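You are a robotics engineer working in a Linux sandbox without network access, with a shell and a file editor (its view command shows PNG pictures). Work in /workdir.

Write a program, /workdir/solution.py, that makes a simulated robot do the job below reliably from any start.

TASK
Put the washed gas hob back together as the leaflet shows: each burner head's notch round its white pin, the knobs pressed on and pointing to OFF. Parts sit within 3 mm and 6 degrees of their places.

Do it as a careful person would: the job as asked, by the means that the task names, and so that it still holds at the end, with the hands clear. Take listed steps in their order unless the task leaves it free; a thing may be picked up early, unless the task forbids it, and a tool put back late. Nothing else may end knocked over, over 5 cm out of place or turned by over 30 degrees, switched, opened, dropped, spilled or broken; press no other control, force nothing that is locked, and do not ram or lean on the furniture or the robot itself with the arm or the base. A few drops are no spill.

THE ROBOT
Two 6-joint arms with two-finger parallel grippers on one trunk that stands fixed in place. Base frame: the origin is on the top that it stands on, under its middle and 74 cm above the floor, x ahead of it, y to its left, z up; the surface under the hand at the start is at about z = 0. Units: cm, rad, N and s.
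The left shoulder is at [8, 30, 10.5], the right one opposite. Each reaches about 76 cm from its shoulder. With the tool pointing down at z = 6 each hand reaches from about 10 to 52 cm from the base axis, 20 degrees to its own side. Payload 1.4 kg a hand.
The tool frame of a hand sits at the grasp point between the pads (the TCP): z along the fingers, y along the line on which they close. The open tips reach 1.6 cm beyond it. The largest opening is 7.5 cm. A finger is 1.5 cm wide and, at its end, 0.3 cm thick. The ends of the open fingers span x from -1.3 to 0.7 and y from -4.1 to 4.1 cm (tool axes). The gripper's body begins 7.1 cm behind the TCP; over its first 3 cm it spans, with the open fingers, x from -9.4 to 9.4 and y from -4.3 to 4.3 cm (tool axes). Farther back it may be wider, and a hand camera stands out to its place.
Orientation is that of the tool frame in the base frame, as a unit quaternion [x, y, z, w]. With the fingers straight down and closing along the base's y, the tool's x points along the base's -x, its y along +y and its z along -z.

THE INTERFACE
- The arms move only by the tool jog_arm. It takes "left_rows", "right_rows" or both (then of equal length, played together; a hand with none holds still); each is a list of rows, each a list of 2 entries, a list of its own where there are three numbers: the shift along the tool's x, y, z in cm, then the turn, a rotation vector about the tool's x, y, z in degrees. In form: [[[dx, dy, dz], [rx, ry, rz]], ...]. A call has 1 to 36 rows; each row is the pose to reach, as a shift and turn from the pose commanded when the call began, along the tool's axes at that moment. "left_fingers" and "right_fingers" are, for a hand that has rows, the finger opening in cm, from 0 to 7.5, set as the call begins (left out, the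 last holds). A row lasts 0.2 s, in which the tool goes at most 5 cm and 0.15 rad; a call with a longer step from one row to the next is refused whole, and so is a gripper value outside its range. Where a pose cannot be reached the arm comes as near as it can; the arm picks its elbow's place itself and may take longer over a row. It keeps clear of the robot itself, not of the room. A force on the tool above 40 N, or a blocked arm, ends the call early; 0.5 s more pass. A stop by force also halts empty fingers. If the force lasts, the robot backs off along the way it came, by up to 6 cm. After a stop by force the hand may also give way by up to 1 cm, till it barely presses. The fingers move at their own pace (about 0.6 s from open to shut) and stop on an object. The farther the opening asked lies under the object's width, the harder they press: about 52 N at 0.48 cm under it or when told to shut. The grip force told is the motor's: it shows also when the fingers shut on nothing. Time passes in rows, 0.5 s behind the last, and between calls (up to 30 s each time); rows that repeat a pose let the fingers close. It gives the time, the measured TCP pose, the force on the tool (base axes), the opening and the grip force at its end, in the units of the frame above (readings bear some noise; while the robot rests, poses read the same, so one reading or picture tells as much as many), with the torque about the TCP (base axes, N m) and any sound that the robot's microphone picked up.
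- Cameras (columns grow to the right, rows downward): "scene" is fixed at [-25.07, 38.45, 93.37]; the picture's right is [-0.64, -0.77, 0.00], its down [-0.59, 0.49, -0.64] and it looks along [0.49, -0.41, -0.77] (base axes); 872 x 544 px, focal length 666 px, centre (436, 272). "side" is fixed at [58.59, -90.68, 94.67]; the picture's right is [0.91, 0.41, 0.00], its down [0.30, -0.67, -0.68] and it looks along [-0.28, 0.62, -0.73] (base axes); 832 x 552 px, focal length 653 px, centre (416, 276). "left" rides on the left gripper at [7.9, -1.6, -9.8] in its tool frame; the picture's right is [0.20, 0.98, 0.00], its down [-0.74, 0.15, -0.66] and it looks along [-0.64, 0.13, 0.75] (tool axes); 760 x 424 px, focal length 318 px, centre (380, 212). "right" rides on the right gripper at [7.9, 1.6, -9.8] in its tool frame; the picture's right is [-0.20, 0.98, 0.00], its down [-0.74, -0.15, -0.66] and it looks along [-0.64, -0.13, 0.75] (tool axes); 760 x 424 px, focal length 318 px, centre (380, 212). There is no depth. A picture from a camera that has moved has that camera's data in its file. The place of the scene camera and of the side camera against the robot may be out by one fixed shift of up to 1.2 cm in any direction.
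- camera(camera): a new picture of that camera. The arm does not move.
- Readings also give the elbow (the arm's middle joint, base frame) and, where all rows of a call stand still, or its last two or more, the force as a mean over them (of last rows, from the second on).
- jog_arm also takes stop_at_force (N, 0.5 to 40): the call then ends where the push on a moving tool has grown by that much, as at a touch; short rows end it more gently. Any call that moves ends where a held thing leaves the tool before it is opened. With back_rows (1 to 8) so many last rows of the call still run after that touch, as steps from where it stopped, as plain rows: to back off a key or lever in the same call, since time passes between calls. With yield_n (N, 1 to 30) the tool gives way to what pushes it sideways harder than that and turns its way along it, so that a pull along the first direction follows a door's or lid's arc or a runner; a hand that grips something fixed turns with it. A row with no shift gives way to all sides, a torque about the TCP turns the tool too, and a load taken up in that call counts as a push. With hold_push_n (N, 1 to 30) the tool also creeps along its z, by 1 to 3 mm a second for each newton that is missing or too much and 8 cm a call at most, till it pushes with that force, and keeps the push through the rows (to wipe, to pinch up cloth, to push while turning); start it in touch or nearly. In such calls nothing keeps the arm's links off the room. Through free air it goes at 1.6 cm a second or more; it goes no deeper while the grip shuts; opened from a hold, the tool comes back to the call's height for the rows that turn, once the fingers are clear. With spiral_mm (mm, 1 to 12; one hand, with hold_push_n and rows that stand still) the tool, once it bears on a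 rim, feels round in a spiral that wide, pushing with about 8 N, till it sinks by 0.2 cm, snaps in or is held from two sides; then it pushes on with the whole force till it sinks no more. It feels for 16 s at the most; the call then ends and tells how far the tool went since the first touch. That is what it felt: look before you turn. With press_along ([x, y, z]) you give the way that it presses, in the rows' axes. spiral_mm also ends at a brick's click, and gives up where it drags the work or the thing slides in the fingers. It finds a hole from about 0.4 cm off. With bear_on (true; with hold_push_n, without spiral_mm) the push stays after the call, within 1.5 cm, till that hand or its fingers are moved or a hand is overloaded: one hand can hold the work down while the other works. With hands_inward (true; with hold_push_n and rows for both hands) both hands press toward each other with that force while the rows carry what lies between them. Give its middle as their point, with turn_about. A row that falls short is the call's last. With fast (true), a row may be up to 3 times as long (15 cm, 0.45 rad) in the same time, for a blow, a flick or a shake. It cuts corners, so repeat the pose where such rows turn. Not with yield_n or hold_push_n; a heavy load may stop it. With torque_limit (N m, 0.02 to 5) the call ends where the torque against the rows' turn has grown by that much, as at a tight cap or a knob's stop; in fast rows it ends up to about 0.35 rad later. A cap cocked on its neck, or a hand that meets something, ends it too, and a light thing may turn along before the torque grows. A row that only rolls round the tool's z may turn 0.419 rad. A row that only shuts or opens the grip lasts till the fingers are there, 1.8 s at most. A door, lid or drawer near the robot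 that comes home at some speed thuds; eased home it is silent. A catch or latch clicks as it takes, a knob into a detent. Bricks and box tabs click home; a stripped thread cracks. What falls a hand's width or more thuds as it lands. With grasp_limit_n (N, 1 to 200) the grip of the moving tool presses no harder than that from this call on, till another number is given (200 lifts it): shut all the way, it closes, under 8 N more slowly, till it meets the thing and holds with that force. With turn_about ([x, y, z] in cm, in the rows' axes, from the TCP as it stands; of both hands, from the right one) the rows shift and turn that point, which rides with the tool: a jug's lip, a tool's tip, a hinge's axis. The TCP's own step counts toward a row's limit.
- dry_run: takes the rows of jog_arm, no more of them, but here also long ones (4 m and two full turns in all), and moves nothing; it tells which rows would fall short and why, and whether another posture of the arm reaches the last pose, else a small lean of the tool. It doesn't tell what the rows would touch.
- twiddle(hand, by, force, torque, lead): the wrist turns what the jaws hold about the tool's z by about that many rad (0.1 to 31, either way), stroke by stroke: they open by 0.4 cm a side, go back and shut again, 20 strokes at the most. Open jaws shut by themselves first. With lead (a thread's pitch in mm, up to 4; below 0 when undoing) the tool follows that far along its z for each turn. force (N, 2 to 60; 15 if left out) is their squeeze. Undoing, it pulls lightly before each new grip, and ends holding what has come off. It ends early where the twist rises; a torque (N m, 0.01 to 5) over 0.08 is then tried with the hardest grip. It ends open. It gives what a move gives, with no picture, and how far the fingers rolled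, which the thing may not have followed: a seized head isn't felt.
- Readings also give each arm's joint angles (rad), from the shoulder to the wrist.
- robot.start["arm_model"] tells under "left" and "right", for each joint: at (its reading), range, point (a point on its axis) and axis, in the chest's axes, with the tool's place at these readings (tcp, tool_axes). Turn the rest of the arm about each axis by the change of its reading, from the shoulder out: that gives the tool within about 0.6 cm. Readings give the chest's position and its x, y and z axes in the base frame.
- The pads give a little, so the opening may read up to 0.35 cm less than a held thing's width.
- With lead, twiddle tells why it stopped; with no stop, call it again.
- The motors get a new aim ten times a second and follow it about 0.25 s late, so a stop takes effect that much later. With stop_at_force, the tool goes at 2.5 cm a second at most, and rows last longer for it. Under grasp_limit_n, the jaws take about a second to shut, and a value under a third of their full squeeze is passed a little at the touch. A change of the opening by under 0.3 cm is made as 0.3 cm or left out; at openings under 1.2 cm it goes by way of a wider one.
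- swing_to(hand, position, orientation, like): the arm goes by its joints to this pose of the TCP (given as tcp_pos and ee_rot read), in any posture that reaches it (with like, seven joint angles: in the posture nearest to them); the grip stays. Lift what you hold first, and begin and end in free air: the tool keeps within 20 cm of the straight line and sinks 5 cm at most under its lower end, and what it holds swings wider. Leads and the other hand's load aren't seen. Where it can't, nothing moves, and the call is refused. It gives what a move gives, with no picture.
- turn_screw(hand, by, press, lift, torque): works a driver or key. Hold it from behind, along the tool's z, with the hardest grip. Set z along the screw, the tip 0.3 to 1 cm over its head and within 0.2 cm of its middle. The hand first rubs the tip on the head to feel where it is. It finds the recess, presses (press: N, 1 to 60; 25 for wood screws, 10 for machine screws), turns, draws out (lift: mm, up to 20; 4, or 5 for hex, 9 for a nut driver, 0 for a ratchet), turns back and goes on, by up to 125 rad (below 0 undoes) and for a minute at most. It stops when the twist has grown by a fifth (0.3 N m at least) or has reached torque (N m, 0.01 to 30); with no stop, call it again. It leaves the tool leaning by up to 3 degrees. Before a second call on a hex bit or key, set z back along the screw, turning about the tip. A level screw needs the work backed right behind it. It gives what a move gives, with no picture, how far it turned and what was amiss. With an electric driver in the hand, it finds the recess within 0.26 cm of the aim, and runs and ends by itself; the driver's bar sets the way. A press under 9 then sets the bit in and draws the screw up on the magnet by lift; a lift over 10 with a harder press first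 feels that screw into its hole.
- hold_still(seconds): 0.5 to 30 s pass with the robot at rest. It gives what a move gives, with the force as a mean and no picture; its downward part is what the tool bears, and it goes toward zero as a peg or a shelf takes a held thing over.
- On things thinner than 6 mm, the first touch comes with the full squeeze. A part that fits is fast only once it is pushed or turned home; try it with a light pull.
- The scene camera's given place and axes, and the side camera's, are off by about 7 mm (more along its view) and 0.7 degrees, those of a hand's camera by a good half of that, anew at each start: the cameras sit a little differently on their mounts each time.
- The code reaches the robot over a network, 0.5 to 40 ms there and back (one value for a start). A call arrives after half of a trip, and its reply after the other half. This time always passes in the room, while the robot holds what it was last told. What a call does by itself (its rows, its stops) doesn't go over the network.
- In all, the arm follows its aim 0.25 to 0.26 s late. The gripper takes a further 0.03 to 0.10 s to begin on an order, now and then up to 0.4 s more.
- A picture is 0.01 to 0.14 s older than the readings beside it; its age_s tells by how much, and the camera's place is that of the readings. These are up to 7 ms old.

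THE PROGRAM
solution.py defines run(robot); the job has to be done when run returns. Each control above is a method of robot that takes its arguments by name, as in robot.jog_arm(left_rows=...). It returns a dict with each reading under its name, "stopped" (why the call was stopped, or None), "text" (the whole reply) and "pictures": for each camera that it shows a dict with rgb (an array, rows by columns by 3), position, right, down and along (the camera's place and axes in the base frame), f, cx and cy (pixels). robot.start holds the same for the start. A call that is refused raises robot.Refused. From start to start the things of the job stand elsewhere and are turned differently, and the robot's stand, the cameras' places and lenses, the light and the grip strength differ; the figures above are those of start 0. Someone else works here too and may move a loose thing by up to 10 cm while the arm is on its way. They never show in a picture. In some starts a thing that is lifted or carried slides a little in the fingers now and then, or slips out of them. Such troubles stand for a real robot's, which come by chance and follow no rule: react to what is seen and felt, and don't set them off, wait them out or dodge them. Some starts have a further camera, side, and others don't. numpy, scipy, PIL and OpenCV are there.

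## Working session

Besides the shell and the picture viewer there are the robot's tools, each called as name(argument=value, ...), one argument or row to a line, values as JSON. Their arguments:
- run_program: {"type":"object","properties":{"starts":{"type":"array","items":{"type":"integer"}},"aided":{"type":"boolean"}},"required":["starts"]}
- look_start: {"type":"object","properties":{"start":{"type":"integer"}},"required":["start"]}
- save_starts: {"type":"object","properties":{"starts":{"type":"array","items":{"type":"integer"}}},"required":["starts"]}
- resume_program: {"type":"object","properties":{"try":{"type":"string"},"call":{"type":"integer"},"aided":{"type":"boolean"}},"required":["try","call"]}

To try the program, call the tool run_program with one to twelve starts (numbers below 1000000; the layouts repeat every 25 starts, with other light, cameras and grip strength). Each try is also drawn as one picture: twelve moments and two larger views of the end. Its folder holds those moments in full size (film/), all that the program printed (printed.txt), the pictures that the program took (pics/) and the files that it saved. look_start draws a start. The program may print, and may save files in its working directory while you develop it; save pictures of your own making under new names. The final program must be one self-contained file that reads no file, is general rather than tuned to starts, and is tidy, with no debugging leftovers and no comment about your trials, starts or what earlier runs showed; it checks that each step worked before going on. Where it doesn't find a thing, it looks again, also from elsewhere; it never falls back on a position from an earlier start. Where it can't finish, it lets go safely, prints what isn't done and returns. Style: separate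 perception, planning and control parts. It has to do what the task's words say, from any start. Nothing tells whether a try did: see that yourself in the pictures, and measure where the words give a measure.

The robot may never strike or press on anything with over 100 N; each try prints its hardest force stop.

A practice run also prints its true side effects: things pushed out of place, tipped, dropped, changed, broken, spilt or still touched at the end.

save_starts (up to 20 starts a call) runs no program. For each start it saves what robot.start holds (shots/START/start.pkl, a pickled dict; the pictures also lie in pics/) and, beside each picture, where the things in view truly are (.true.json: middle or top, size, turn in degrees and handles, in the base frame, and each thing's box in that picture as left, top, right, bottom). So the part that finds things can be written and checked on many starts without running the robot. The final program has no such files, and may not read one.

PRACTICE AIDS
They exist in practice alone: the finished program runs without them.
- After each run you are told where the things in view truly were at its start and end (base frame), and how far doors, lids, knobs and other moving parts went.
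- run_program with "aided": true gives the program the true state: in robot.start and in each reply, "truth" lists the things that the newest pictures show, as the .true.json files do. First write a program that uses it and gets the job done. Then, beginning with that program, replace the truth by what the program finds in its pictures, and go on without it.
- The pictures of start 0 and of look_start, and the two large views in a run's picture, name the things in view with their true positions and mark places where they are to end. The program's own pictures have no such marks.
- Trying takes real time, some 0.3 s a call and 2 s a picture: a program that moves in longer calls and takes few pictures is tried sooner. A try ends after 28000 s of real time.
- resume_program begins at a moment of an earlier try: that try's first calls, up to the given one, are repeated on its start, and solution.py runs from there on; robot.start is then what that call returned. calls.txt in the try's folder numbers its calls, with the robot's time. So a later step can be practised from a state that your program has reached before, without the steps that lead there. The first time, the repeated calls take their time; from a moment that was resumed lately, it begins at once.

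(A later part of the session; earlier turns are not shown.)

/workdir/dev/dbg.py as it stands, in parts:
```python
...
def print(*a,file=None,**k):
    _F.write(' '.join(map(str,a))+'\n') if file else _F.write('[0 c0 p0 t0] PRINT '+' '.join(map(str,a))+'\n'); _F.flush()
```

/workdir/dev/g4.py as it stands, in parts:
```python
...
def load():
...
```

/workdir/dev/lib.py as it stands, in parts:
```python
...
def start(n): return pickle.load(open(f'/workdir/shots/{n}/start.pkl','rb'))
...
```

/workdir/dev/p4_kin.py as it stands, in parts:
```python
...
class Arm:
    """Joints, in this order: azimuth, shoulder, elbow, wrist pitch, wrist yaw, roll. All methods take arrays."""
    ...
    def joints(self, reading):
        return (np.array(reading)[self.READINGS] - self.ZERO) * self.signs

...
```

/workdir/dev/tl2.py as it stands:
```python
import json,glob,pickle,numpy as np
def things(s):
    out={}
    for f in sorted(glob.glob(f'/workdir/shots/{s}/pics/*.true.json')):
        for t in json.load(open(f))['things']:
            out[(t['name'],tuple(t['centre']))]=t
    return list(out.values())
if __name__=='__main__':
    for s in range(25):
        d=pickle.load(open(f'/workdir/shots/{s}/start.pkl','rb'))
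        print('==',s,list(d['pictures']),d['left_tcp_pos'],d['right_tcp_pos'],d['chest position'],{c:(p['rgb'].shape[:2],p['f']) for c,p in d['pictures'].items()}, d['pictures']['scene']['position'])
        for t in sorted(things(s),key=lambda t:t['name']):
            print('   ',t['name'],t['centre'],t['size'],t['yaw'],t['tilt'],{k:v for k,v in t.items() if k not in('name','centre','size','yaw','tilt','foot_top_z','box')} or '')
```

```bash
cd /workdir/dev; cat p8_control.py; cat dbg.py rv.py
```

```text
# ======================================================================================
# Control: one arm with soft joints
# ======================================================================================


class Mishap(Exception):
    """Something went otherwise than planned; the step can be tried again."""


class Hand:
    """Drives one arm by its joints.

    The joints are springs: to bear a load or to press, they are sent beyond the posture that they are to keep.
    Friction makes them stop some millimetres short. In fine moves the command therefore swings by DITHER, which
    keeps the joints loose and hardly moves the fingers. What they then still miss by is learned as their bias.
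    """

    DITHER = np.array([13, -30, 24, -17, -12, 18]) / 1000
    STEP, TURN, FADE = 4.5, 0.145, 14

    def __init__(self, robot, side):
        self.robot, self.side, self.nominal = robot, side, Arm(robot.start, side)
        self.heard = ""
        self.note(robot.start)
        self.told_mount = inv(self.nominal.tool(self.q)) @ View(robot.start["pictures"][side]).told
        self.mount, self.bias = self.told_mount, np.zeros(6)
        self.posture, self.aim = None, None
        self.load, self.held, self.hold = None, None, None

    def note(self, reply):
        """Takes the readings. The tool's place is given more finely than the joints, so it refines them."""
        self.q = self.nominal.joints(reply[self.side + "_joint angles"])
        self.refine(pose(reply[self.side + "_tcp_pos"], self.nominal.tool(self.q)[:3, :3]))
        self.opening = reply[self.side + "_gripper_width"]
        self.heard += str(reply.get("heard", ""))
        return reply

    def refine(self, tool):
        q = self.nominal.solve(tool)[0]
        if np.abs(q - self.q).max() < 0.03:
            self.q = q

    def picture(self):
        picture = self.robot.camera(camera=self.side)["pictures"][self.side]
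        self.refine(View(picture).told @ inv(self.told_mount))
        return picture

    def aims(self, postures, push=0.0):
        """The commands that keep the joints at these postures while the load is borne, or pushed down on its seat."""
        aims = postures + self.bias
        if self.load:
            aims = aims + self.nominal.effort(postures, self.held[:3, 3], self.load.weight - push)
        return np.clip(aims, self.nominal.low + 0.004, self.nominal.high - 0.004)

    def commanded(self):
        """The posture that the arm was last sent to. After a stop, it is sent to the one that it has."""
        if self.aim is None:
            self.posture, self.aim = self.q, self.aims(self.q)
            T = self.nominal.tool(self.aim)
            with contextlib.suppress(self.robot.Refused):
                self.note(self.robot.swing_to(hand=self.side, position=T[:3, 3].tolist(),
                                              orientation=Rotation.from_matrix(T[:3, :3]).as_quat().tolist(),
                                              like=self.nominal.reading(self.aim).tolist()))
        return self.posture

    def _strides(self, postures):
        """How many rows each step between the postures takes at full speed."""
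        T = self.nominal.tool(postures)
        turned = Rotation.from_matrix(np.swapaxes(T[:-1, :3, :3], 1, 2) @ T[1:, :3, :3]).magnitude()
        return np.maximum(norm(np.diff(T[:, :3, 3], axis=0)) / self.STEP, turned / self.TURN) + 1e-9

    def _rows(self, aims):
        """The aims as rows. Their turns go on past a half turn rather than jump."""
        rows, turned = [], np.zeros(3)
        for T in inv(self.nominal.tool(self.aim)) @ self.nominal.tool(aims):
            short = turn_vector(T)
            turned = min(short, short - 2 * np.pi * unit(short), key=lambda way: norm(way - turned))
            rows.append([T[:3, 3].tolist(), np.degrees(turned).tolist()])
        return {self.side + "_rows": rows}

    def play(self, postures, fingers=None, push=0.0):
        """Plays one row for each posture, or more where a step is too long for one."""
        self.commanded()
        aims = np.r_[[self.aim], self.aims(postures, push)]
        strides = self._strides(aims)
        aims = np.concatenate([np.linspace(a, b, int(n) + 2)[1:] for a, b, n in zip(aims, aims[1:], strides)])
        orders = {} if fingers is None else {self.side + "_fingers": float(fingers)}
        for chunk in np.array_split(aims, -(-len(aims) // (36 if strides.sum() < 20 else 21))):
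            try:
                stopped = self.note(self.robot.jog_arm(**self._rows(chunk), **orders))["stopped"]
            except self.robot.Refused as refusal:
                stopped = refusal
            if stopped:
                self.aim = None
                raise Mishap(f"the {self.side} arm was stopped ({stopped})")
            self.aim, orders = chunk[-1], {}
        self.posture = postures[-1]

    def follow(self, postures, speed=0.92, fingers=None):
        """Moves through the postures in straight joint moves, easing in and out."""
        legs = zip([self.commanded(), *postures], postures)
        fine = np.concatenate([np.linspace(a, b, int(np.abs(b - a).max() / 0.02) + 2) for a, b in legs])
        way = np.r_[0, np.cumsum(self._strides(fine))] / speed
        count = int(np.ceil(way[-1])) + (2 if way[-1] > 0.7 else 0)
        steps = np.minimum(1, np.minimum(np.arange(count) + 1, count - np.arange(count)) / 3 + 0.17)
        marks = np.cumsum(steps) / steps.sum() * way[-1]
        self.play(np.stack([np.interp(marks, way, column) for column in fine.T], 1), fingers)

    def can_follow(self, postures):
        """Asks the robot whether it would let the arm pass through the postures."""
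        way = np.concatenate([np.linspace(a, b, 9)[1:] for a, b in zip([self.commanded(), *postures], postures)])
        try:
            return "fall short" not in self.robot.dry_run(**self._rows(way))["text"]
        except self.robot.Refused:
            return True

    def line(self, arm, goals, step):
        """Postures that take the tool from goal to goal in straight lines."""
        tools = []
        for T, goal in zip([arm.tool(self.commanded()), *goals], goals):
            way = twist(inv(T) @ goal)
            count = int(max(norm(way[:3]) / step, norm(way[3:]) / 0.04)) + 1
            tools += [T @ from_twist(way * (k + 1) / count) for k in range(count)]
        postures, stretch = arm.solve(np.array(tools))
        if stretch.min() < 0.05 or arm.room(postures).min() < -0.01:
            raise Mishap(f"the {self.side} arm can't reach there")
        return postures

    def shake(self, postures, push=0.0):
        """Plays the postures with the dither, which fades out at the last of them. Each may have its own push."""
        index = np.minimum(np.arange(len(postures) + self.FADE), len(postures) - 1)
        swing = np.r_[0.6, np.ones(len(postures) - 1), np.linspace(1, 0, self.FADE)] * (-1) ** np.arange(len(index))
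        self.play(postures[index] + swing[:, None] * self.DITHER, push=np.broadcast_to(push, len(postures))[index])

    def glide(self, arm, *goals):
        """Moves the tool slowly and exactly through goals in free air."""
        postures = self.line(arm, goals, 0.35)
        self.shake(postures)
        self.bias = np.clip(self.bias + 0.6 * (postures[-1] - self.q), -0.025, 0.025)

    def bear_down(self, arm, goals, touch):
        """Takes the load through goals. Under the height `touch` it pushes lightly, and at the end it lets its weight rest."""
        postures = self.line(arm, goals, 0.14)
        heights = (arm.tool(postures) @ self.held)[:, 2, 3]
        push = 1.3 * np.clip((touch + 0.3 - heights) / 0.4, 0, 1)
        rest = np.linspace(1.3, self.load.weight + 1, 3 + int(self.load.weight))
        self.shake(np.r_[postures, [postures[-1]] * len(rest)], np.r_[push, rest])

    def press(self, force):
        """Pushes the load straight down with this force, or pulls it up, and eases off again. Returns what was heard."""
        push, self.heard = force * np.r_[np.linspace(0.1, 1, 10), [1] * 4, np.linspace(0.9, 0, 8)], ""
        self.play(np.array([self.commanded()] * len(push)), push=push)
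        return self.heard

    def is_holding(self):
        return self.opening > 0.4 * self.hold.width

    def grip(self, opening):
        self.play(np.array([self.commanded()] * 2), opening)
import pickle,time,traceback
np.set_printoptions(suppress=True,linewidth=220,precision=2)
CAP=1300
class Rec:
    def __init__(s,robot): s.r=robot; s.start=robot.start; s.Refused=robot.Refused; s.log=[]; s.t=0; s.truth=None; s.npic=0
    def __getattr__(s,n):
        f=getattr(s.r,n)
        def g(**k):
            if s.t>CAP: raise RuntimeError('cap')
            try: r=f(**k)
            except s.Refused as e:
                say('REFUSED',n,e); s.log.append((n,k,str(e))); raise
            s.t=r.get('t',s.t); s.truth=r.get('truth',s.truth); s.npic+=n=='camera'
            if n=='jog_arm' and 'out of reach' in r['text']: say('SHORT',r['text'].split('can: ')[1].split('\n')[0])
            if r.get('stopped'): say('STOPPED',n,r['stopped'])
            for l in r['text'].split('\n'):
                if 'sound' in l or 'heard' in l or 'click' in l or 'thud' in l: say('SOUND',l)
            s.log.append((n,k,{a:({c:{x:y for x,y in p.items() if x!='rgb'} for c,p in b.items()} if a=='pictures' else b) for a,b in r.items()})); return r
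        return g
_T0=time.time(); _R=None; _F=open('trace.txt','w'); _SNAP=[]
def say(*a):
    print('[%d c%d p%d t%.0f]'%(time.time()-_T0,len(_R.log),_R.npic,_R.t),*a,file=_F,flush=True)
def fmt(v): return '(%.2f %.2f %.2f | %.1f %.1f %.1f)'%(*v[:3],*np.degrees(v[3:]))
def hook(owner,name,before=None,after=None):
    f=getattr(owner,name) if owner else globals()[name]
    def g(*a,**k):
        if before: before(*a,**k)
        try: r=f(*a,**k)
        except Mishap as e:
            if not hasattr(e,'told'): e.told=1; say('MISHAP in',name,e)
            raise
        if after: after(r,*a,**k)
        return r
    setattr(owner,name,g) if owner else globals().__setitem__(name,g)
def parts(sc): return ' '.join('%s%s(%.0f,%.0f)%.2f'%(p.kind.name[0],p.kind.family[:2],*p.pose[:2,3],p.merit) for p in sc.loose)
def sg(s): return s and 'sc %.2f n %d sur %.1f'%(s.score,s.fit.count,s.surprise)
hook(Job,'prepare',after=lambda r,j: say('hob',fmt(twist(j.scene.hob.pose))))
hook(Job,'comb',after=lambda r,j,v: say('comb',v.owner,parts(j.scene)))
hook(Job,'serve',lambda j,s: say('=== serve',s[0].name))
hook(Job,'move')
hook(Job,'reach',after=lambda r,j,h,p,*a: r or say('NO PATH',h.side,h.posture,p))
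hook(Job,'recover',lambda j,h: say('RECOVER',h.side,h.load and h.load.name,'w',h.opening,'at',j.scene.arm(h).tool(h.q)[:3,3]))
hook(Hand,'press',lambda h,f: say('  press',f,np.round(h.nominal.effort(h.q,h.held[:3,3],-f),2)))
hook(Job,'inspect',after=lambda r,j,h,s,p: say('  inspect',r is not None and fmt(twist(inv(p)@r))))
hook(Job,'locate')
hook(Job,'engage',after=lambda r,j,h: say('engage',h.side,np.degrees(j.scene.estimate.of(h.side)[:6]),j.scene.estimate.of(h.side)[6:]))
hook(Job,'watch',after=lambda r,j,h,p: say('  watch',p.kind.name,sg(r),fmt(twist(r.pose)),'in tool',fmt(twist(h.mount@r.seen))[:20]))
hook(Job,'pick',lambda j,g,p: say('pick',g.hand.side,'cost %.1f'%g.cost,'lean %.0f'%np.degrees(np.pi-tilt_of(g.hold.tool)),'at',g.hold.tool[:3,3],'open',g.hold.opening),
     lambda r,j,g,p: say('  held vs plan',fmt(twist(g.hold.tool@g.hand.held)),'width',g.hand.opening))
hook(Job,'gauge',after=lambda r,j,h,p: say('  gauge',fmt(r[1]),'lag',(h.nominal.tool(h.q)-h.nominal.tool(h.posture))[:3,3],'w',h.opening))
hook(Hand,'bear_down',lambda h,a,g,t: say('  bear down',len(g)))
hook(Job,'insert',lambda j,h,s: say('insert',s.name))
hook(Job,'put_down',lambda j,h,s: say('put down',len(s),s[:1,:2,3]))
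hook(Job,'confirm',after=lambda r,j,h,s,p: say('CONFIRMED',s.name,fmt(twist(inv(p)@j.scene.placed[-1][1]))))
hook(None,'measure',after=lambda r,v,k,e,*a: say('    measure',sg(r),fmt(twist(inv(e)@r.seen))))
hook(Scene,'sight_hob',after=lambda r,*a: say('    hob',sg(r)))
def state(j):
    sc=j.scene; things=([sc.hob] if sc.hob else [])+sc.loose
    own=[o if isinstance(o,str) else next((i for i,t in enumerate(things) if t is o),-1) for o in sc.estimate.owners]
    return dict(mean=sc.estimate.mean.copy(),cov=sc.estimate.covariance.astype(np.float64),owners=own,
        things=[{**{k:v for k,v in vars(t).items() if k not in('estimate','kind','shape')},'kind':t.kind.name} for t in things],
        hands={s:dict(q=h.q,mount=h.mount,opening=h.opening,load=h.load and h.load.name,held=h.held,posture=h.posture,aim=h.aim,bias=h.bias.copy(),hold=h.hold and dict(vars(h.hold))) for s,h in sc.hands.items()},
        open=[s.name for s in j.open_seats],busy=j.busy and j.busy.side)
def snap(r,j,name):
    sc=j.scene
    _SNAP.append(dict(state=state(j),pic=_R.npic,call=len(_R.log),name=name,truth=_R.truth,camera=sc.camera(r),hob=sc.hob and sc.hob.pose,
        placed=[(next(k.name for k in KINDS if k.shape is s),T) for s,T in sc.placed],
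        hand=name in sc.hands and dict(q=r.q,mount=r.mount,opening=r.opening,load=sc.hands[name].load and sc.hands[name].load.name,held=sc.hands[name].held,errors=sc.estimate.of(name))))
hook(Job,'look',after=snap)
_run=run
def run(robot):
    global _R
    _R=Rec(robot)
    try: _run(_R)
    except Exception: say(traceback.format_exc()); print('EXC',traceback.format_exc()[-300:])
    finally: say('end'); pickle.dump((_R.log,_SNAP),open('log.pkl','wb'))
def print(*a,file=None,**k):
    _F.write(' '.join(map(str,a))+'\n') if file else _F.write('[0 c0 p0 t0] PRINT '+' '.join(map(str,a))+'\n'); _F.flush()
from lib import *
KN={k.name:k for k in KINDS}
class Run:
    def __init__(s,name):
        s.dir=f"/workdir/runs/{name}"; s.log,s.snaps=pickle.load(open(s.dir+'/log.pkl','rb'))
        s.files=[f for f in sorted(glob.glob(s.dir+'/pics/*.png'),key=lambda f:int(os.path.basename(f).split('_')[0])) if not os.path.basename(f).startswith('000')]
        s.files=s.files[len(s.files)-len(s.snaps):]
    def view(s,p):
        sn=s.snaps[p-1]; v=View(loadpic(s.files[p-1])); h=sn['hand']
        if h: v.mount=h['mount']; v.blockers=[(shape,inv(h['mount'])@pose((0,sign*h['opening']/2,0))) for sign,shape in FINGERS.items()]+[(PALM,inv(h['mount']))]
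        return v,sn
    def draw(s,p,extra=(),k=2,gamma=.7,hob=True):
        v,sn=s.view(p); h=sn['hand']; W=inv(sn['camera']); items=list(extra)
        if h and h['load']: items.append((KN[h['load']].shape,inv(h['mount'])@h['held']))
        if hob and p<len(s.snaps) and sn['hob'] is not None:
            items+=[(HOB.shape,W@sn['hob'])]+[(KN[n].shape,W@sn['hob']@T) for n,T in sn['placed']]
        return overlay(v,[Edges(v,sh,T,[i for i in items if i[0] is not sh or i[1] is not T]).measure(2) for sh,T in items],k,gamma=gamma)
if __name__=='__main__':
    r=Run(sys.argv[1]); mode=sys.argv[2]; ps=list(map(int,sys.argv[3:]))
    if mode=='raw': crops([r.view(p)[0].rgb.astype(np.uint8)[::-1,::-1] for p in ps],cols=2)
    else: crops([r.draw(p,hob=mode=='hob')[::-1,::-1] for p in ps],cols=1)
class _Robot:
    class Refused(Exception): pass
def restore(name,p):
    """The job as it was when picture p had just been taken, and that view."""
    r=Run(name); snaps=pickle.load(open(r.dir+'/snaps.pkl','rb')) if os.path.exists(r.dir+'/snaps.pkl') else r.snaps
    sn=snaps[p-1]; S=sn['state']; rob=_Robot(); rob.start=start(int(name.split('start')[1])%25); j=Job(rob); sc=j.scene; things=[]
    for t in S['things']:
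        T=Thing(sc.estimate,KN.get(t['kind'],HOB)); vars(T).update({k:v for k,v in t.items() if k!='kind'}); things.append(T)
    sc.hob,sc.loose=things[0],things[1:]; sc.estimate.mean=S['mean'].copy(); sc.estimate.covariance=S['cov'].copy()
    sc.estimate.owners=[o if isinstance(o,str) else things[o] if o>=0 else None for o in S['owners']]
    sc.placed=[(KN[n].shape,T) for n,T in sn['placed']]
    for s,h in S['hands'].items():
        H=sc.hands[s]; vars(H).update(h); H.load=KN.get(h['load'])
        if h['hold']: H.hold=Hold.__new__(Hold); vars(H.hold).update(h['hold'])
    j.open_seats=[s for s in j.open_seats if s.name in S['open']]; j.busy=sc.hands.get(S['busy']); j.truth=sn['truth']
    return j,sc.view(sn['name'],loadpic(r.files[p-1]))
def show(v,*sightings,k=1,flip=True):
    im=overlay(v,[e for s in sightings for e in s.fit.edges],k,gamma=.7); return im[::-1,::-1] if flip else im
```

```bash
cd /workdir/dev; cat p9_job.py
```

```text
# ======================================================================================
# The job
# ======================================================================================


class Job:
    """Finds the hob, then fetches and seats the parts in the leaflet's order."""

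    SETBACKS = 12
    SURE = 0.66

    def __init__(self, robot):
        self.robot, self.scene = robot, Scene()
        for side in ("left", "right"):
            self.scene.add_hand(Hand(robot, side))
        self.hands = list(self.scene.hands.values())
        self.fixed = [name for name in robot.start["pictures"] if name not in self.scene.hands]
        self.open_seats = [seat for step in STEPS for seat in step]
        self.busy, self.acquainted, self.failed = None, [], []
        self.ground, self.covered, self.lost_at = None, None, None

    # ---- Looking and moving

    def look(self, name):
        hand = self.scene.hands.get(name)
        return self.scene.view(name, hand.picture() if hand else self.robot.camera(camera=name)["pictures"][name])

    def reach(self, hand, posture, fingers=None):
        """Takes an arm to a posture, round all that is in the way. False if there is no such way."""
        planner = planner_for(self.scene, hand, max(hand.opening, fingers or 0))
        path = planner.path(hand.commanded(), posture)
        if path is None or not hand.can_follow(path):
            return False
        hand.bias /= 2
        hand.follow(path, 0.65 if hand.load else 0.92, fingers)
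        return True

    def move(self, hand, posture, fingers=None):
        if not self.reach(hand, posture, fingers):
            raise Mishap(f"the {hand.side} arm finds no free way")

    def rise(self, hand, height):
        """Lifts the tool straight up, by less if the arm doesn't reach so high."""
        arm = self.scene.arm(hand)
        for share in (1, 0.7, 0.4):
            goal = shifted(arm.tool(hand.q), share * height * UP)
            q, stretch = arm.solve(goal)
            if stretch > 0.1 and arm.room(q) > 0:
                return hand.follow(hand.line(arm, [goal], 1.5), 0.35)

    def park(self, hand):
        if norm(hand.q - parked(hand)) > 0.1:
            self.move(hand, parked(hand))

    def engage(self, hand):
        """Makes a hand the one in use. The first time, it learns its arm's errors from looks at the hob."""
        for other in self.hands:
            if other is not hand:
                self.park(other)
        self.busy = hand
        if hand not in self.acquainted:
            self.acquainted.append(hand)
            postures, cameras = outlooks(self.scene, hand)
            corners = [(x, y, 0) for x in np.linspace(-11, 11, 4) for y in np.linspace(-17, 17, 5)]
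            worth = prospect(cameras, apply(self.scene.hob.pose, corners)).mean(1)
            for roll in (-0.8, 0.8, 0):
                if self.reach(hand, postures[np.argmax(worth - 0.3 * np.abs(postures[:, 5] - roll))], 7.5):
                    self.scene.sight_hob(self.look(hand.side))

    # ---- Finding things

    def prepare(self):
        """Draws the arms in, finds how the hands' cameras sit, and finds the hob and the parts."""
        for hand in self.hands:
            hand.follow([np.r_[hand.q[0], parked(hand)[1:]]])
            views = []
            for opening in (3.0, 7.5):
                hand.grip(opening)
                views.append(self.look(hand.side))
            mount = fit_mount(views)
            hand.mount = hand.mount if mount is None else mount
        for azimuth in (0, 40, -40):
            for hand in self.hands if azimuth else ():
                hand.follow([np.r_[rad(azimuth), parked(hand)[1:]]])
            for name in self.fixed + list(self.scene.hands):
                if not self.scene.hob:
                    self.scene.find_hob(self.look(name))
            if self.scene.hob:
                break
        else:
            raise Mishap("the hob is nowhere to be seen")
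        grid = np.array(list(itertools.product(np.arange(-39, 33, 3.0), np.arange(-63, 64, 3.0), [1 - HOB_TOP])))
        self.ground = apply(self.scene.hob.pose, grid)
        self.ground = self.ground[self.scene.on_table(self.ground)]
        self.covered = np.zeros(len(self.ground))
        self.overview()
        self.survey(self.missing, 8)

    def wanted(self):
        return [kind for kind in KINDS if any(seat.kind is kind for seat in self.open_seats)]

    def missing(self):
        """The kinds of which fewer parts have been found than are still needed."""
        return [kind for kind in KINDS
                if len(self.scene.parts(kind, self.SURE)) < sum(seat.kind is kind for seat in self.open_seats)]

    def comb(self, view):
        """Searches a view for the parts that are missing, and notes how much of the table it shows."""
        scene = self.scene
        scene.sight_hob(view)
        scene.search(view, self.missing())
        scene.views.append(view)
        points = apply(inv(scene.camera(view)), self.ground)
        shown = view.in_sight(points, scene.hiding(view)) * np.minimum(1, view.f / norm(points) / 10.5)
        self.covered = np.maximum(self.covered, shown)

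    def overview(self):
        for hand in self.hands:
            self.park(hand)
        for name in self.fixed:
            self.comb(self.look(name))

    def survey(self, needed, looks):
        """Looks over the table with the hands' cameras for as long as `needed`, first where least has been seen."""
        if not needed():
            return
        near, spread = (self.scene.hob.pose[:3, 3], 50) if self.lost_at is None else (self.lost_at, 16)
        weights = 0.03 + np.exp(-np.square(norm(self.ground - near) / spread))
        options = {hand: outlooks(self.scene, hand) for hand in self.hands}
        worth = {hand: prospect(cameras, self.ground) for hand, (_, cameras) in options.items()}
        for _ in range(looks):
            gains = {hand: np.maximum(worth[hand] - self.covered, 0) @ weights * (1.5 if hand is self.busy else 1)
                     for hand in self.hands}
            hand = max(gains, key=lambda each: gains[each].max())
            postures, best = options[hand][0], gains[hand].argmax()
            worth[hand][norm(postures - postures[best]) < 0.5] = 0
            self.engage(hand)
            if self.reach(hand, postures[best], 7.5):
                self.comb(self.look(hand.side))
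            if not needed():
                return

    def lose(self, at):
        """A part isn't where it was: the table round there has to be looked over again."""
        self.lost_at = at
        self.covered[norm(self.ground - at) < 25] = 0

    def watch(self, hand, part):
        """Takes a close look at a part."""
        view = self.look(hand.side)
        sighting = self.scene.sight_part(view, part)
        if sighting is None:
            self.lose(part.pose[:3, 3])
            self.scene.remove(part)
            self.comb(view)
            raise Mishap(f"the {part.kind.name} isn't where it was")
        return sighting

    def locate(self, kind):
        """A part of this kind whose place and turn are known from close by."""
        scene = self.scene
        if self.lost_at is not None:
            self.survey(lambda: kind in self.missing(), 5)
            self.lost_at = None
        if not scene.parts(kind, self.SURE):
            self.covered[:] = 0
            self.overview()
            self.survey(lambda: not scene.parts(kind, self.SURE), 10)
        if not scene.parts(kind):
            raise Mishap(f"no {kind.name} is to be seen")
        part = scene.parts(kind)[0]
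        for hand, posture in () if part.examined else close_looks(scene, part, self.busy)[:40:8]:
            self.engage(hand)
            if self.reach(hand, posture, 7.5):
                self.watch(hand, part)
            if part.examined:
                break
        if not part.examined:
            scene.remove(part)
            raise Mishap(f"what looked like a {kind.name} is out of reach")
        return part

    # ---- Handling parts

    def pick(self, grasp, part):
        """Takes up a part, looking before each move."""
        scene, hand, hold = self.scene, grasp.hand, grasp.hold
        self.engage(hand)
        self.failed.append((hand, grasp.origin @ hold.tool))
        self.move(hand, scene.arm(hand).solve(shifted(grasp.origin @ hold.tool, PICK_RISE * UP))[0], hold.opening)
        for level in (1.8 if hold.opening - hold.width < 1.5 else 0, 0, 0, 0):
            at = like(part.kind, self.watch(hand, part).pose, grasp.origin)
            moved = twist(inv(grasp.origin) @ at)
            if norm(moved[:3]) > 2 or norm(moved[3:]) > rad(15):
                self.failed.pop()
                raise Mishap(f"the {part.kind.name} has moved")
            arm, goal = scene.arm(hand), at @ hold.tool
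            off = (arm.tool(hand.q) - goal)[:3, 3]
            if norm(off) < 0.2:
                break
            hand.glide(arm, shifted(goal, max(off[2], level) * UP), shifted(goal, level * UP))
        hand.grip(0)
        if not max(0.12, hold.width - 0.6) < hand.opening < hold.width + 0.45:
            hand.grip(hold.opening)
            raise Mishap(f"the fingers didn't shut on the {part.kind.name}")
        scene.remove(part)
        hand.load, hand.held, hand.hold = part.kind, inv(arm.tool(hand.q)) @ at, hold
        self.rise(hand, PICK_RISE)
        self.check_load(hand)

    def check_load(self, hand):
        """Sees how the part sits in the fingers now."""
        view = self.look(hand.side)
        held = self.scene.sight_load(view) if hand.is_holding() else None
        if held is None:
            raise Mishap(f"the {hand.load.name} isn't seen in the fingers")
        hand.held = held
        return view

    def gauge(self, hand, place):
        """Looks at the held part and the hob. Gives the tool's pose that has the part at `place`, and how far off it is."""
        view = self.check_load(hand)
        sighting = self.scene.sight_hob(view)
        if sighting is None:
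            raise Mishap("the hob doesn't show well")
        return sighting.pose @ place @ inv(hand.held), twist(inv(sighting.seen @ place) @ inv(hand.mount) @ hand.held)

    def bring(self, hand, frames, rise):
        """Carries the held part to above that one of these poses which suits the hand best, and returns it."""
        tools = frames @ inv(hand.held)
        raised = poses(tools[:, :3, 3] + rise * UP, tools[:, :3, :3])
        planner = Planner(self.scene.arm(hand), obstacles(self.scene, hand), hand.opening + 1)
        costs = planner.rate(tools, -0.2) + planner.rate(raised, -0.2)
        for i in np.argsort(costs)[:9]:
            if np.isfinite(costs[i]) and self.reach(hand, planner.arm.solve(raised[i])[0]):
                return frames[i]
        raise Mishap(f"the {hand.load.name} can't be put there as it is held")

    def line_up(self, hand, place, level, within):
        """Brings the held part to `level` over its place on the hob. Returns the tool's pose that will seat it."""
        for count in range(5):
            goal, off = self.gauge(hand, place)
            if norm(off[:2]) < within + 0.03 * count and off[2] < level + 0.4 and norm(off[3:]) < rad(2):
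                break
            hand.glide(self.scene.arm(hand), shifted(goal, max(off[2], level) * UP), shifted(goal, level * UP))
        return goal

    def insert(self, hand, seat):
        """Works the held part into its seat and sees that it went in. If not, it tries from another side."""
        scene, tried = self.scene, np.zeros(8)
        place = inv(scene.hob.pose) @ self.bring(hand, scene.hob.pose @ seat.pose @ symmetries(seat.kind), seat.high)
        for attempt in range(4):
            straight = not seat.cant and attempt < 2
            goal = self.line_up(hand, place, seat.low, 0.1 if straight else 0.17)
            ways = goal @ hand.held @ np.array([seat.way_in(a) for a in rad(range(0, 360, 45))]) @ inv(hand.held)
            costs = Planner(scene.arm(hand), obstacles(scene, hand), hand.opening).rate(ways[:, 1], -0.5) + tried
            tried += np.roll([2, 1, 0, 0, 0, 0, 0, 1], costs.argmin())
            way = ways[costs.argmin()]
            if straight or np.isinf(costs.min()):
                way = [shifted(goal, seat.low * UP), way[-1]]
            hand.bear_down(scene.arm(hand), way, (goal @ hand.held)[2, 3] + seat.rim)
            off = self.gauge(hand, place)[1]
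            if off[2] < seat.entered and seat.fits(from_twist(off * (1, 1, 0, 0, 0, 1))):
                return place
            self.rise(hand, seat.low - off[2])
        raise Mishap(f"{seat.name} doesn't go in")

    def press_home(self, hand, seat, place):
        """Presses a knob on, harder each time, till it snaps home and stays there under a light pull."""
        for force in (19, 25, 31):
            if "snap" in hand.press(force) or force > 30:
                if "pop" not in hand.press(-4) and self.gauge(hand, place)[1][2] < 0.2:
                    return
        raise Mishap(f"{seat.name} doesn't go home")

    def release(self, hand):
        """Lets go of a part that rests on something, and rises clear of it."""
        kind, hand.load, hand.bias = hand.load, None, np.zeros(6)
        hand.shake(hand.q[None])
        hand.grip(hand.hold.opening)
        self.rise(hand, PICK_RISE)
        return kind

    def put_down(self, hand, frames):
        """Sets the held part on the table, at one of these poses."""
        spot = self.bring(hand, frames, PICK_RISE)
        self.check_load(hand)
        hand.bear_down(self.scene.arm(hand), [shifted(spot, -0.2 * UP) @ inv(hand.held)], spot[2, 3])
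        self.scene.add(self.release(hand), spot)

    def inspect(self, hand, seat, place):
        """Where on the hob the part lies that is to be at `place`; None if this look doesn't tell."""
        scene, view = self.scene, self.look(hand.side)
        hob = scene.sight_hob(view, [(seat.kind.shape, inv(scene.camera(view)) @ scene.hob.pose @ place)])
        if hob is None:
            return None
        snug, free = (measure(view, seat.kind, hob.seen @ place, across, angle, angle, scene.hiding(view))
                      for across, angle in ((0.08, rad(1.2)), (0.4, rad(6))))
        sighting = snug if snug.score > free.score - 0.06 else free
        return inv(hob.seen) @ sighting.seen if sighting.score > 0.4 else None

    def confirm(self, hand, seat, place):
        """Sees whether the part that was let go sits right. If it doesn't, it counts as loose again."""
        scene = self.scene
        found = self.inspect(hand, seat, place)
        if found is None or not seat.fits(inv(place) @ found):
            part = scene.add(seat.kind, scene.hob.pose @ (place if found is None else found), astray=True)
            posture = next((posture for each, posture in close_looks(scene, part, hand) if each is hand), None)
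            if posture is not None and self.reach(hand, posture, 7.5):
                scene.remove(part)
                found = self.inspect(hand, seat, place)
                part = scene.add(seat.kind, scene.hob.pose @ (place if found is None else found), astray=True)
            if found is None or not seat.fits(inv(place) @ found):
                raise Mishap(f"{seat.name} doesn't sit right")
            scene.remove(part)
        scene.placed.append((seat.kind.shape, found))
        self.open_seats.remove(seat)
        self.failed.clear()

    def serve(self, seats):
        """Brings one part a stage nearer to one of these seats."""
        part = self.locate(seats[0].kind)
        grasp, seat = plan_direct(self.scene, part, seats, self.busy, self.failed)
        for relay, cost in plan_relays(self.scene, part, seat, self.failed) if grasp.cost > 7 else ():
            if cost + 3 < grasp.cost:
                self.pick(relay, part)
                return self.put_down(relay.hand, relay.goal @ symmetries(part.kind))
        if np.isinf(grasp.cost):
            part.examined = False
            raise Mishap(f"there is no way to bring the {part.kind.name} to its place")
        self.pick(grasp, part)
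        self.failed.append((grasp.hand, grasp.goal @ grasp.hold.tool))
        place = self.insert(grasp.hand, seat)
        if seat.kind is KNOB:
            self.press_home(grasp.hand, seat, place)
        self.release(grasp.hand)
        self.confirm(grasp.hand, seat, place)

    # ---- When things go wrong

    def recover(self, hand):
        """Lifts the hand clear. What it still holds is laid on the table, and what it has dropped is looked for."""
        arm = self.scene.arm(hand)
        if hand.load and not hand.is_holding():
            self.lose((arm.tool(hand.q) @ hand.held)[:3, 3] * (1, 1, 0))
            hand.load = None
            self.look(hand.side)
        if arm.tool(hand.q)[2, 3] < 14:
            self.rise(hand, 6 if hand.load else PICK_RISE)
        if hand.load:
            spots = itertools.islice(free_spots(self.scene, hand.load, [hand], arm.tool(hand.q)[:3, 3]), 6)
            frames = [flat(*spot[:2], 0, rad(yaw)) for spot in spots for yaw in range(0, 360, 20)]
            self.put_down(hand, np.reshape(frames, (-1, 4, 4)))

    def work(self):
        self.prepare()
        for step in STEPS:
            setbacks, troubled = 0, False
            while seats := [seat for seat in step if seat in self.open_seats]:
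                try:
                    if troubled and self.busy:
                        self.recover(self.busy)
                    troubled = False
                    self.serve(seats)
                except Mishap as mishap:
                    setbacks, troubled = setbacks + 1, True
                    if setbacks > self.SETBACKS:
                        raise
                    print(f"Trying again: {mishap}.")
        for hand in self.hands:
            self.park(hand)


def run(robot):
    job = Job(robot)
    job.work()
```

```bash
cd /workdir/dev; cat g10.py; cat g2.py; cat sm; cat lib.py | head -60
```

```text
import sys; sys.argv=sys.argv[:1]
from g5 import *
RU=RA@turns(1,Q[:,1]); N=len(Q)
fi=np.array([[0.2,-0.1,1.2,1.2],[-1.3,-0.8,-2.2,3.0],[-7.2,0.8,-6.5,3.0],[-0.2,1.3,-5.3,2.0]])
pa=np.array([[-4.9,6.0,-10.4,0.2],[10.6,0.0,-10.4,0.0],[-8.7,3.4,-5.5,1.0],[-7.4,1.7,-9.8,3.2],[8.6,1.7,-11.2,2.0],[-5,1,-12,5]])
RD=np.array([[1.4,-2.1,10.3,3.2,0.2,9.4,3.3],[2.8,0.2,10.7,1.1,0.3,12.5,3.4],[0.7,-1.1,3.2,-3.8,0.3,23.1,3.4],[1.4,-0.1,1.8,-1.0,-0.1,7.0,4.0],[1.7,-0.5,4.7,-8.0,0.1,33.4,1.3]])
x0=np.r_[fi.ravel(),pa.ravel(),RD.ravel(),7.3,3.6,3.6,9.4,6,0]
LP=np.stack([a+s*(b-a) for a,b,r in arm.links(Q)[2:] for s in (.5,1)],1); LR=np.array([r for a,b,r in arm.links(Q)[2:] for s in (.5,1)])
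other=arm.base*(1,-1,1); V=lambda *a:np.array(a,float)
def table(x):
    f,p,r,o=x[:16].reshape(4,4),x[16:40].reshape(6,4),x[40:75].reshape(5,7),x[75:]; m=V(1,-1,1,1)
    F=np.repeat(f[None],N,0); F[:,:,1]+=O[:,None]/2
    S=np.concatenate([F,F*m,np.broadcast_to(np.r_[p,p[:4]*m],(N,10,4))],1); nt=S.shape[1]
    P=np.concatenate([T[:,None,:3,3]+S[...,:3]@np.swapaxes(T[:,:3,:3],1,2),LP],1); R=np.r_[S[0,:,3],LR+o[5]]
    out=[seg(P,b+V(0,-o[0],o[1]),b+V(0,o[0],o[1]))-o[2] for b in (arm.base,other)]
    out+=[seg(P,other,other+V(0,0,o[3]))-o[4]]+[seg(P,a[:3]*(1,0,1),a[3:6]*(1,0,1))-a[6] for a in r[3:]]
    mine=[seg(P,arm.base+RA@a[:3],arm.base+RA@a[3:6])-a[6] for a in r[:2]]+[seg(P,sh+RU@r[2,:3],sh+RU@r[2,3:6])-r[2,6]]
    for c in mine: c[:,nt:]=50
    return np.stack(out+mine,-1)-R[:,None]
keep=np.r_[[w.endswith('body') for w in Bw],np.ones(N-nb,bool)]|(T[:,2,3]<6)
def res(x):
    c=table(x).min((1,2)); return np.r_[np.r_[c[:nb],np.minimum(c[nb:]+.3,0)]*keep,(x-x0)*0.3]
x=least_squares(res,x0,loss='soft_l1',f_scale=.4,max_nfev=30).x.round(1)
t=table(x); c=t.min((1,2)); k=keep[:nb]; print(c[:nb][k].std(),np.quantile(c[:nb][k],[.01,.05,.25,.5,.75,.95,.99]),(c[nb:]<-.5).mean())
print(x[:16].reshape(4,4).tolist(),x[16:40].reshape(6,4).tolist(),x[40:75].reshape(5,7).tolist(),x[75:])
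a,b=np.unravel_index(t[:nb].reshape(nb,-1).argmin(1),t.shape[1:]); print(np.bincount(a),np.bincount(b),[c[:nb][k&(b==i)].std().round(2) for i in range(8)])
from lib import *
H=pickle.load(open('hobs.pkl','rb'))
SE={'ring':(0,4.4),'head':(1.15,2.2),'cap':(3.11,1.8),'support':(0,5.8),'knob':(0,2.8)}
for n in range(25):
    st=start(n); P=H[n][0]; tp=true_parts(true_things(n)); arms={s:Arm(st,s) for s in('left','right')}
    out=[]; t=time.time()
    for i,(k,T) in enumerate(tp):
        order=['ring','head','cap','support','knob']
        obs=[(HOB.shape,P),(LEAFLET,P),(WALL,P),(MAST,np.eye(4))]+[(k2.shape,T2) for j,(k2,T2) in enumerate(tp) if j!=i and order.index(k2.family)>=order.index(k.family)]
        z,rise=SE[k.family]
        ats=SPINDLES if k is KNOB else [BURNERS[k.name.split()[0]]] if k.count==1 else BURNERS.values()
        best={}
        for s,a in arms.items():
            o=obs+[(arms['left' if s=='right' else 'right'].body(np.array([0,-.5,.5,1.2,0,0]),False),np.eye(4))]
            base=np.array([h.cost for h in HOLDS[k]])
            c,_=rate_holds(a,o,k,T,5)
            d=min((base+c+rate_holds(a,o,k,P@flat(*at,z,{'head':np.pi,'support':np.pi/4}.get(k.family,0)),rise,np.isfinite(c))[0]).min() for at in ats)
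            best[s]=(d,(base+c).min())
        d=min(b[0] for b in best.values()); p=min(b[1] for b in best.values())
        out.append(f"{k.name.split()[0][0]}{k.family[0]}:{d:.1f}" if d<4 else f"[{k.name.split()[0][0]}{k.family[0]}:{d:.1f}/{p:.1f}]")
    print(n,' '.join(out),f"{time.time()-t:.1f}s")
#!/usr/bin/env python3
# sm BATCH : one summary line for each run
import sys,glob,re
for d in sorted(glob.glob(f'/workdir/runs/{sys.argv[1]}_*'),key=lambda d:int(d.split('start')[1])):
    try: L=open(d+'/trace.txt').read().split('\n')
    except OSError: print(d,'no trace'); continue
    t=re.findall(r' t(\d+)\]',L[-2]); s=''
    for l in L:
        if '] pick' in l: s+=' '+l.split('] pick ')[1][0]+re.search(r'lean (-?\d+)',l)[1]
        if 'bear down' in l: s+='.'
        if 'put down' in l: s+='v'
        if 'CONFIRMED' in l: s+='+'
        if 'MISHAP' in l: s+='!'
    print(d.split('_')[-1],'t',*t,'ok',s.count('+'),s)
    for l in L:
        if 'MISHAP' in l or 'Error' in l: print('     ',re.sub(r'^\[\d+ ','[',l)[:130])
import json,pickle,glob,sys,os,time
PARTS=sorted(glob.glob('/workdir/dev/p[0-9]*_*.py'))
for _f in PARTS: exec(compile(open(_f).read(),_f,'exec'))
from dv import loadpic,crops,zoom,overlay
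from tl2 import things as true_things
np.set_printoptions(suppress=True,linewidth=200,precision=2)
def start(n): return pickle.load(open(f'/workdir/shots/{n}/start.pkl','rb'))
NAMES={'spill ring':(RING,0),'pan support':(SUPPORT,45),'hob knob':(KNOB,90),'large burner head':(HEADS['large'],-90),'small burner head':(HEADS['small'],-90),'large burner cap':(CAPS['large'],0),'small burner cap':(CAPS['small'],0)}
def true_parts(ts):
    out=[]
    for t in ts:
        if t['name'] in NAMES:
            k,dy=NAMES[t['name']]; c=t['centre']
            if not any(k is k2 and np.hypot(T[0,3]-c[0],T[1,3]-c[1])<1 for k2,T in out): out.append((k,flat(c[0],c[1],0,rad(t['yaw']+dy))))
    return out
```

```bash
cd /workdir/dev; cat > s1.py <<'E'
from lib import *
import re
for d in sorted(glob.glob('/workdir/runs/017_*')):
    log,sn=pickle.load(open(d+'/log.pkl','rb')); st=start(int(d.split('start')[1])%25)
    for i,(n,k,r) in enumerate(log):
        if n=='jog_arm' and isinstance(r,dict) and 'out of reach' in r['text']:
            s='left' if 'left_rows' in k else 'right'; a=Arm(st,s); q=a.joints(r[s+'_joint angles'])
            print(d[-8:],i,s,len(k[s+'_rows']),r['text'].split('can: ')[1].split('\n')[0][:150],np.minimum(q-a.low,a.high-q).round(3))
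print(a.low,a.high)
E
python3 s1.py | cut -c1-260 | head -50
```

```text
_start10 136 right 27 row 3 (row 3: the arm would meet the robot's body; short by 0.5 cm and 0.035 rad) [1.75 1.25 0.68 0.36 1.42 1.38]
_start10 138 right 36 row 1 (row 1: the arm would meet the robot's body; short by 0.8 cm and 0.017 rad) [1.75 1.25 0.68 0.36 1.42 1.38]
_start10 140 right 36 row 23 (row 23: the arm would meet the robot's body; short by 0.3 cm and 0.052 rad) [1.75 1.26 0.69 0.34 1.42 1.38]
_start10 149 right 25 row 12 (row 12: joint 4 at its end (1 is at the shoulder); short by 0.6 cm and 0.017 rad) [2.52 1.3  0.98 0.01 1.4  1.44]
_start10 150 right 24 row 1 (row 1: joint 4 at its end (1 is at the shoulder); short by 0.4 cm and 0.035 rad) [2.52 1.31 0.99 0.01 1.4  1.44]
_start10 152 right 20 row 2 (row 2: joint 4 at its end (1 is at the shoulder); short by 0.8 cm and 0.035 rad) [2.53 1.31 0.99 0.01 1.4  1.45]
_start10 153 right 20 row 2 (row 2: joint 4 at its end (1 is at the shoulder); short by 0.6 cm and 0.017 rad) [2.52 1.27 0.97 0.01 1.41 1.43]
_start10 169 right 30 row 1 (row 1: the arm would meet the robot's body; short by 0.3 cm and 0.017 rad) [2.   0.96 0.55 0.49 1.46 1.3 ]
_start10 181 right 21 row 5 (row 5: the arm would meet the robot's body; short by 0.4 cm and 0.035 rad) [1.52 1.54 0.77 0.24 1.22 1.52]
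_start10 183 right 20 row 1 (row 1: the arm would meet the robot's body; short by 0.5 cm and 0.017 rad) [1.52 1.54 0.76 0.24 1.22 1.52]
_start10 184 right 19 row 1 (row 1: the arm would meet the robot's body; short by 0.6 cm and 0.07 rad) [1.52 1.54 0.76 0.24 1.22 1.52]
_start10 186 right 19 row 1 (row 1: the arm would meet the robot's body; short by 0.3 cm and 0.017 rad) [1.52 1.54 0.76 0.24 1.22 1.52]
_start10 187 right 19 row 4 (row 4: the arm would meet the robot's body; short by 0.3 cm and 0.035 rad) [1.53 1.61 0.77 0.27 1.23 1.5 ]
_start10 192 right 7 row 6 (row 6: joint 4 at its end (1 is at the shoulder); short by 0.5 cm and 0.0 rad) [1.52 1.58 0.95 0.01 1.23 1.5 ]
_start10 221 left 30 row 12 (row 12: the arm would meet the robot's body; short by 0.6 cm and 0.017 rad) [1.65 1.5  1.45 1.03 1.41 1.89]
_start10 223 left 26 row 2 (row 2: the arm would meet the robot's body; short by 0.8 cm and 0.035 rad) [1.66 1.49 1.46 1.05 1.41 1.89]
_start10 225 left 24 row 2 (row 2: the arm would meet the robot's body; short by 0.8 cm and 0.035 rad) [1.65 1.49 1.46 1.04 1.41 1.88]
_start10 227 left 22 row 2 (row 2: the arm would meet the robot's body; short by 0.6 cm and 0.017 rad) [1.65 1.48 1.45 1.03 1.41 1.88]
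_start11 187 left 28 row 11 (row 11: the arm would meet the robot's body; short by 0.3 cm and 0.035 rad) [2.28 1.26 0.64 0.66 1.45 1.77]
_start11 189 left 22 row 1 (row 1: the arm would meet the robot's body; short by 0.5 cm and 0.017 rad) [2.28 1.26 0.64 0.66 1.45 1.77]
7_start2 256 right 28 row 13 (row 13: the arm would meet the robot's body; short by 0.3 cm and 0.017 rad) [2.72 1.13 0.5  0.51 1.54 1.42]
7_start2 258 right 18 row 3 (row 3: the arm would meet the robot's body; short by 0.3 cm and 0.017 rad) [2.72 1.13 0.49 0.52 1.53 1.42]
7_start2 262 right 16 row 3 (row 3: the arm would meet the robot's body; short by 0.3 cm and 0.035 rad) [2.71 1.15 0.48 0.52 1.53 1.4 ]
7_start7 492 right 26 row 10 (row 10: the arm would meet the robot's body; short by 0.6 cm and 0.017 rad) [1.45 1.47 1.35 0.69 1.42 1.56]
7_start7 526 right 31 row 16 (row 16: the arm would meet the robot's body; short by 0.5 cm and 0.017 rad) [1.45 1.46 1.33 0.67 1.42 1.55]
7_start9 113 right 27 row 11 (row 11: the arm would meet the robot's body; short by 0.5 cm and 0.035 rad) [1.46 1.04 0.55 0.58 1.37 1.15]
7_start9 115 right 22 row 1 (row 1: the arm would meet the robot's body; short by 0.4 cm and 0.017 rad) [1.46 1.04 0.55 0.58 1.37 1.15]
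7_start9 348 right 7 row 7 (row 7: joint 4 at its end (1 is at the shoulder); short by 0.7 cm and 0.0 rad) [2.15 1.59 0.91 0.01 1.3  1.17]
[-2.58 -1.54 -1.54 -1.54 -1.54 -2.06] [3.02 2.06 1.48 1.54 1.54 2.06]
```

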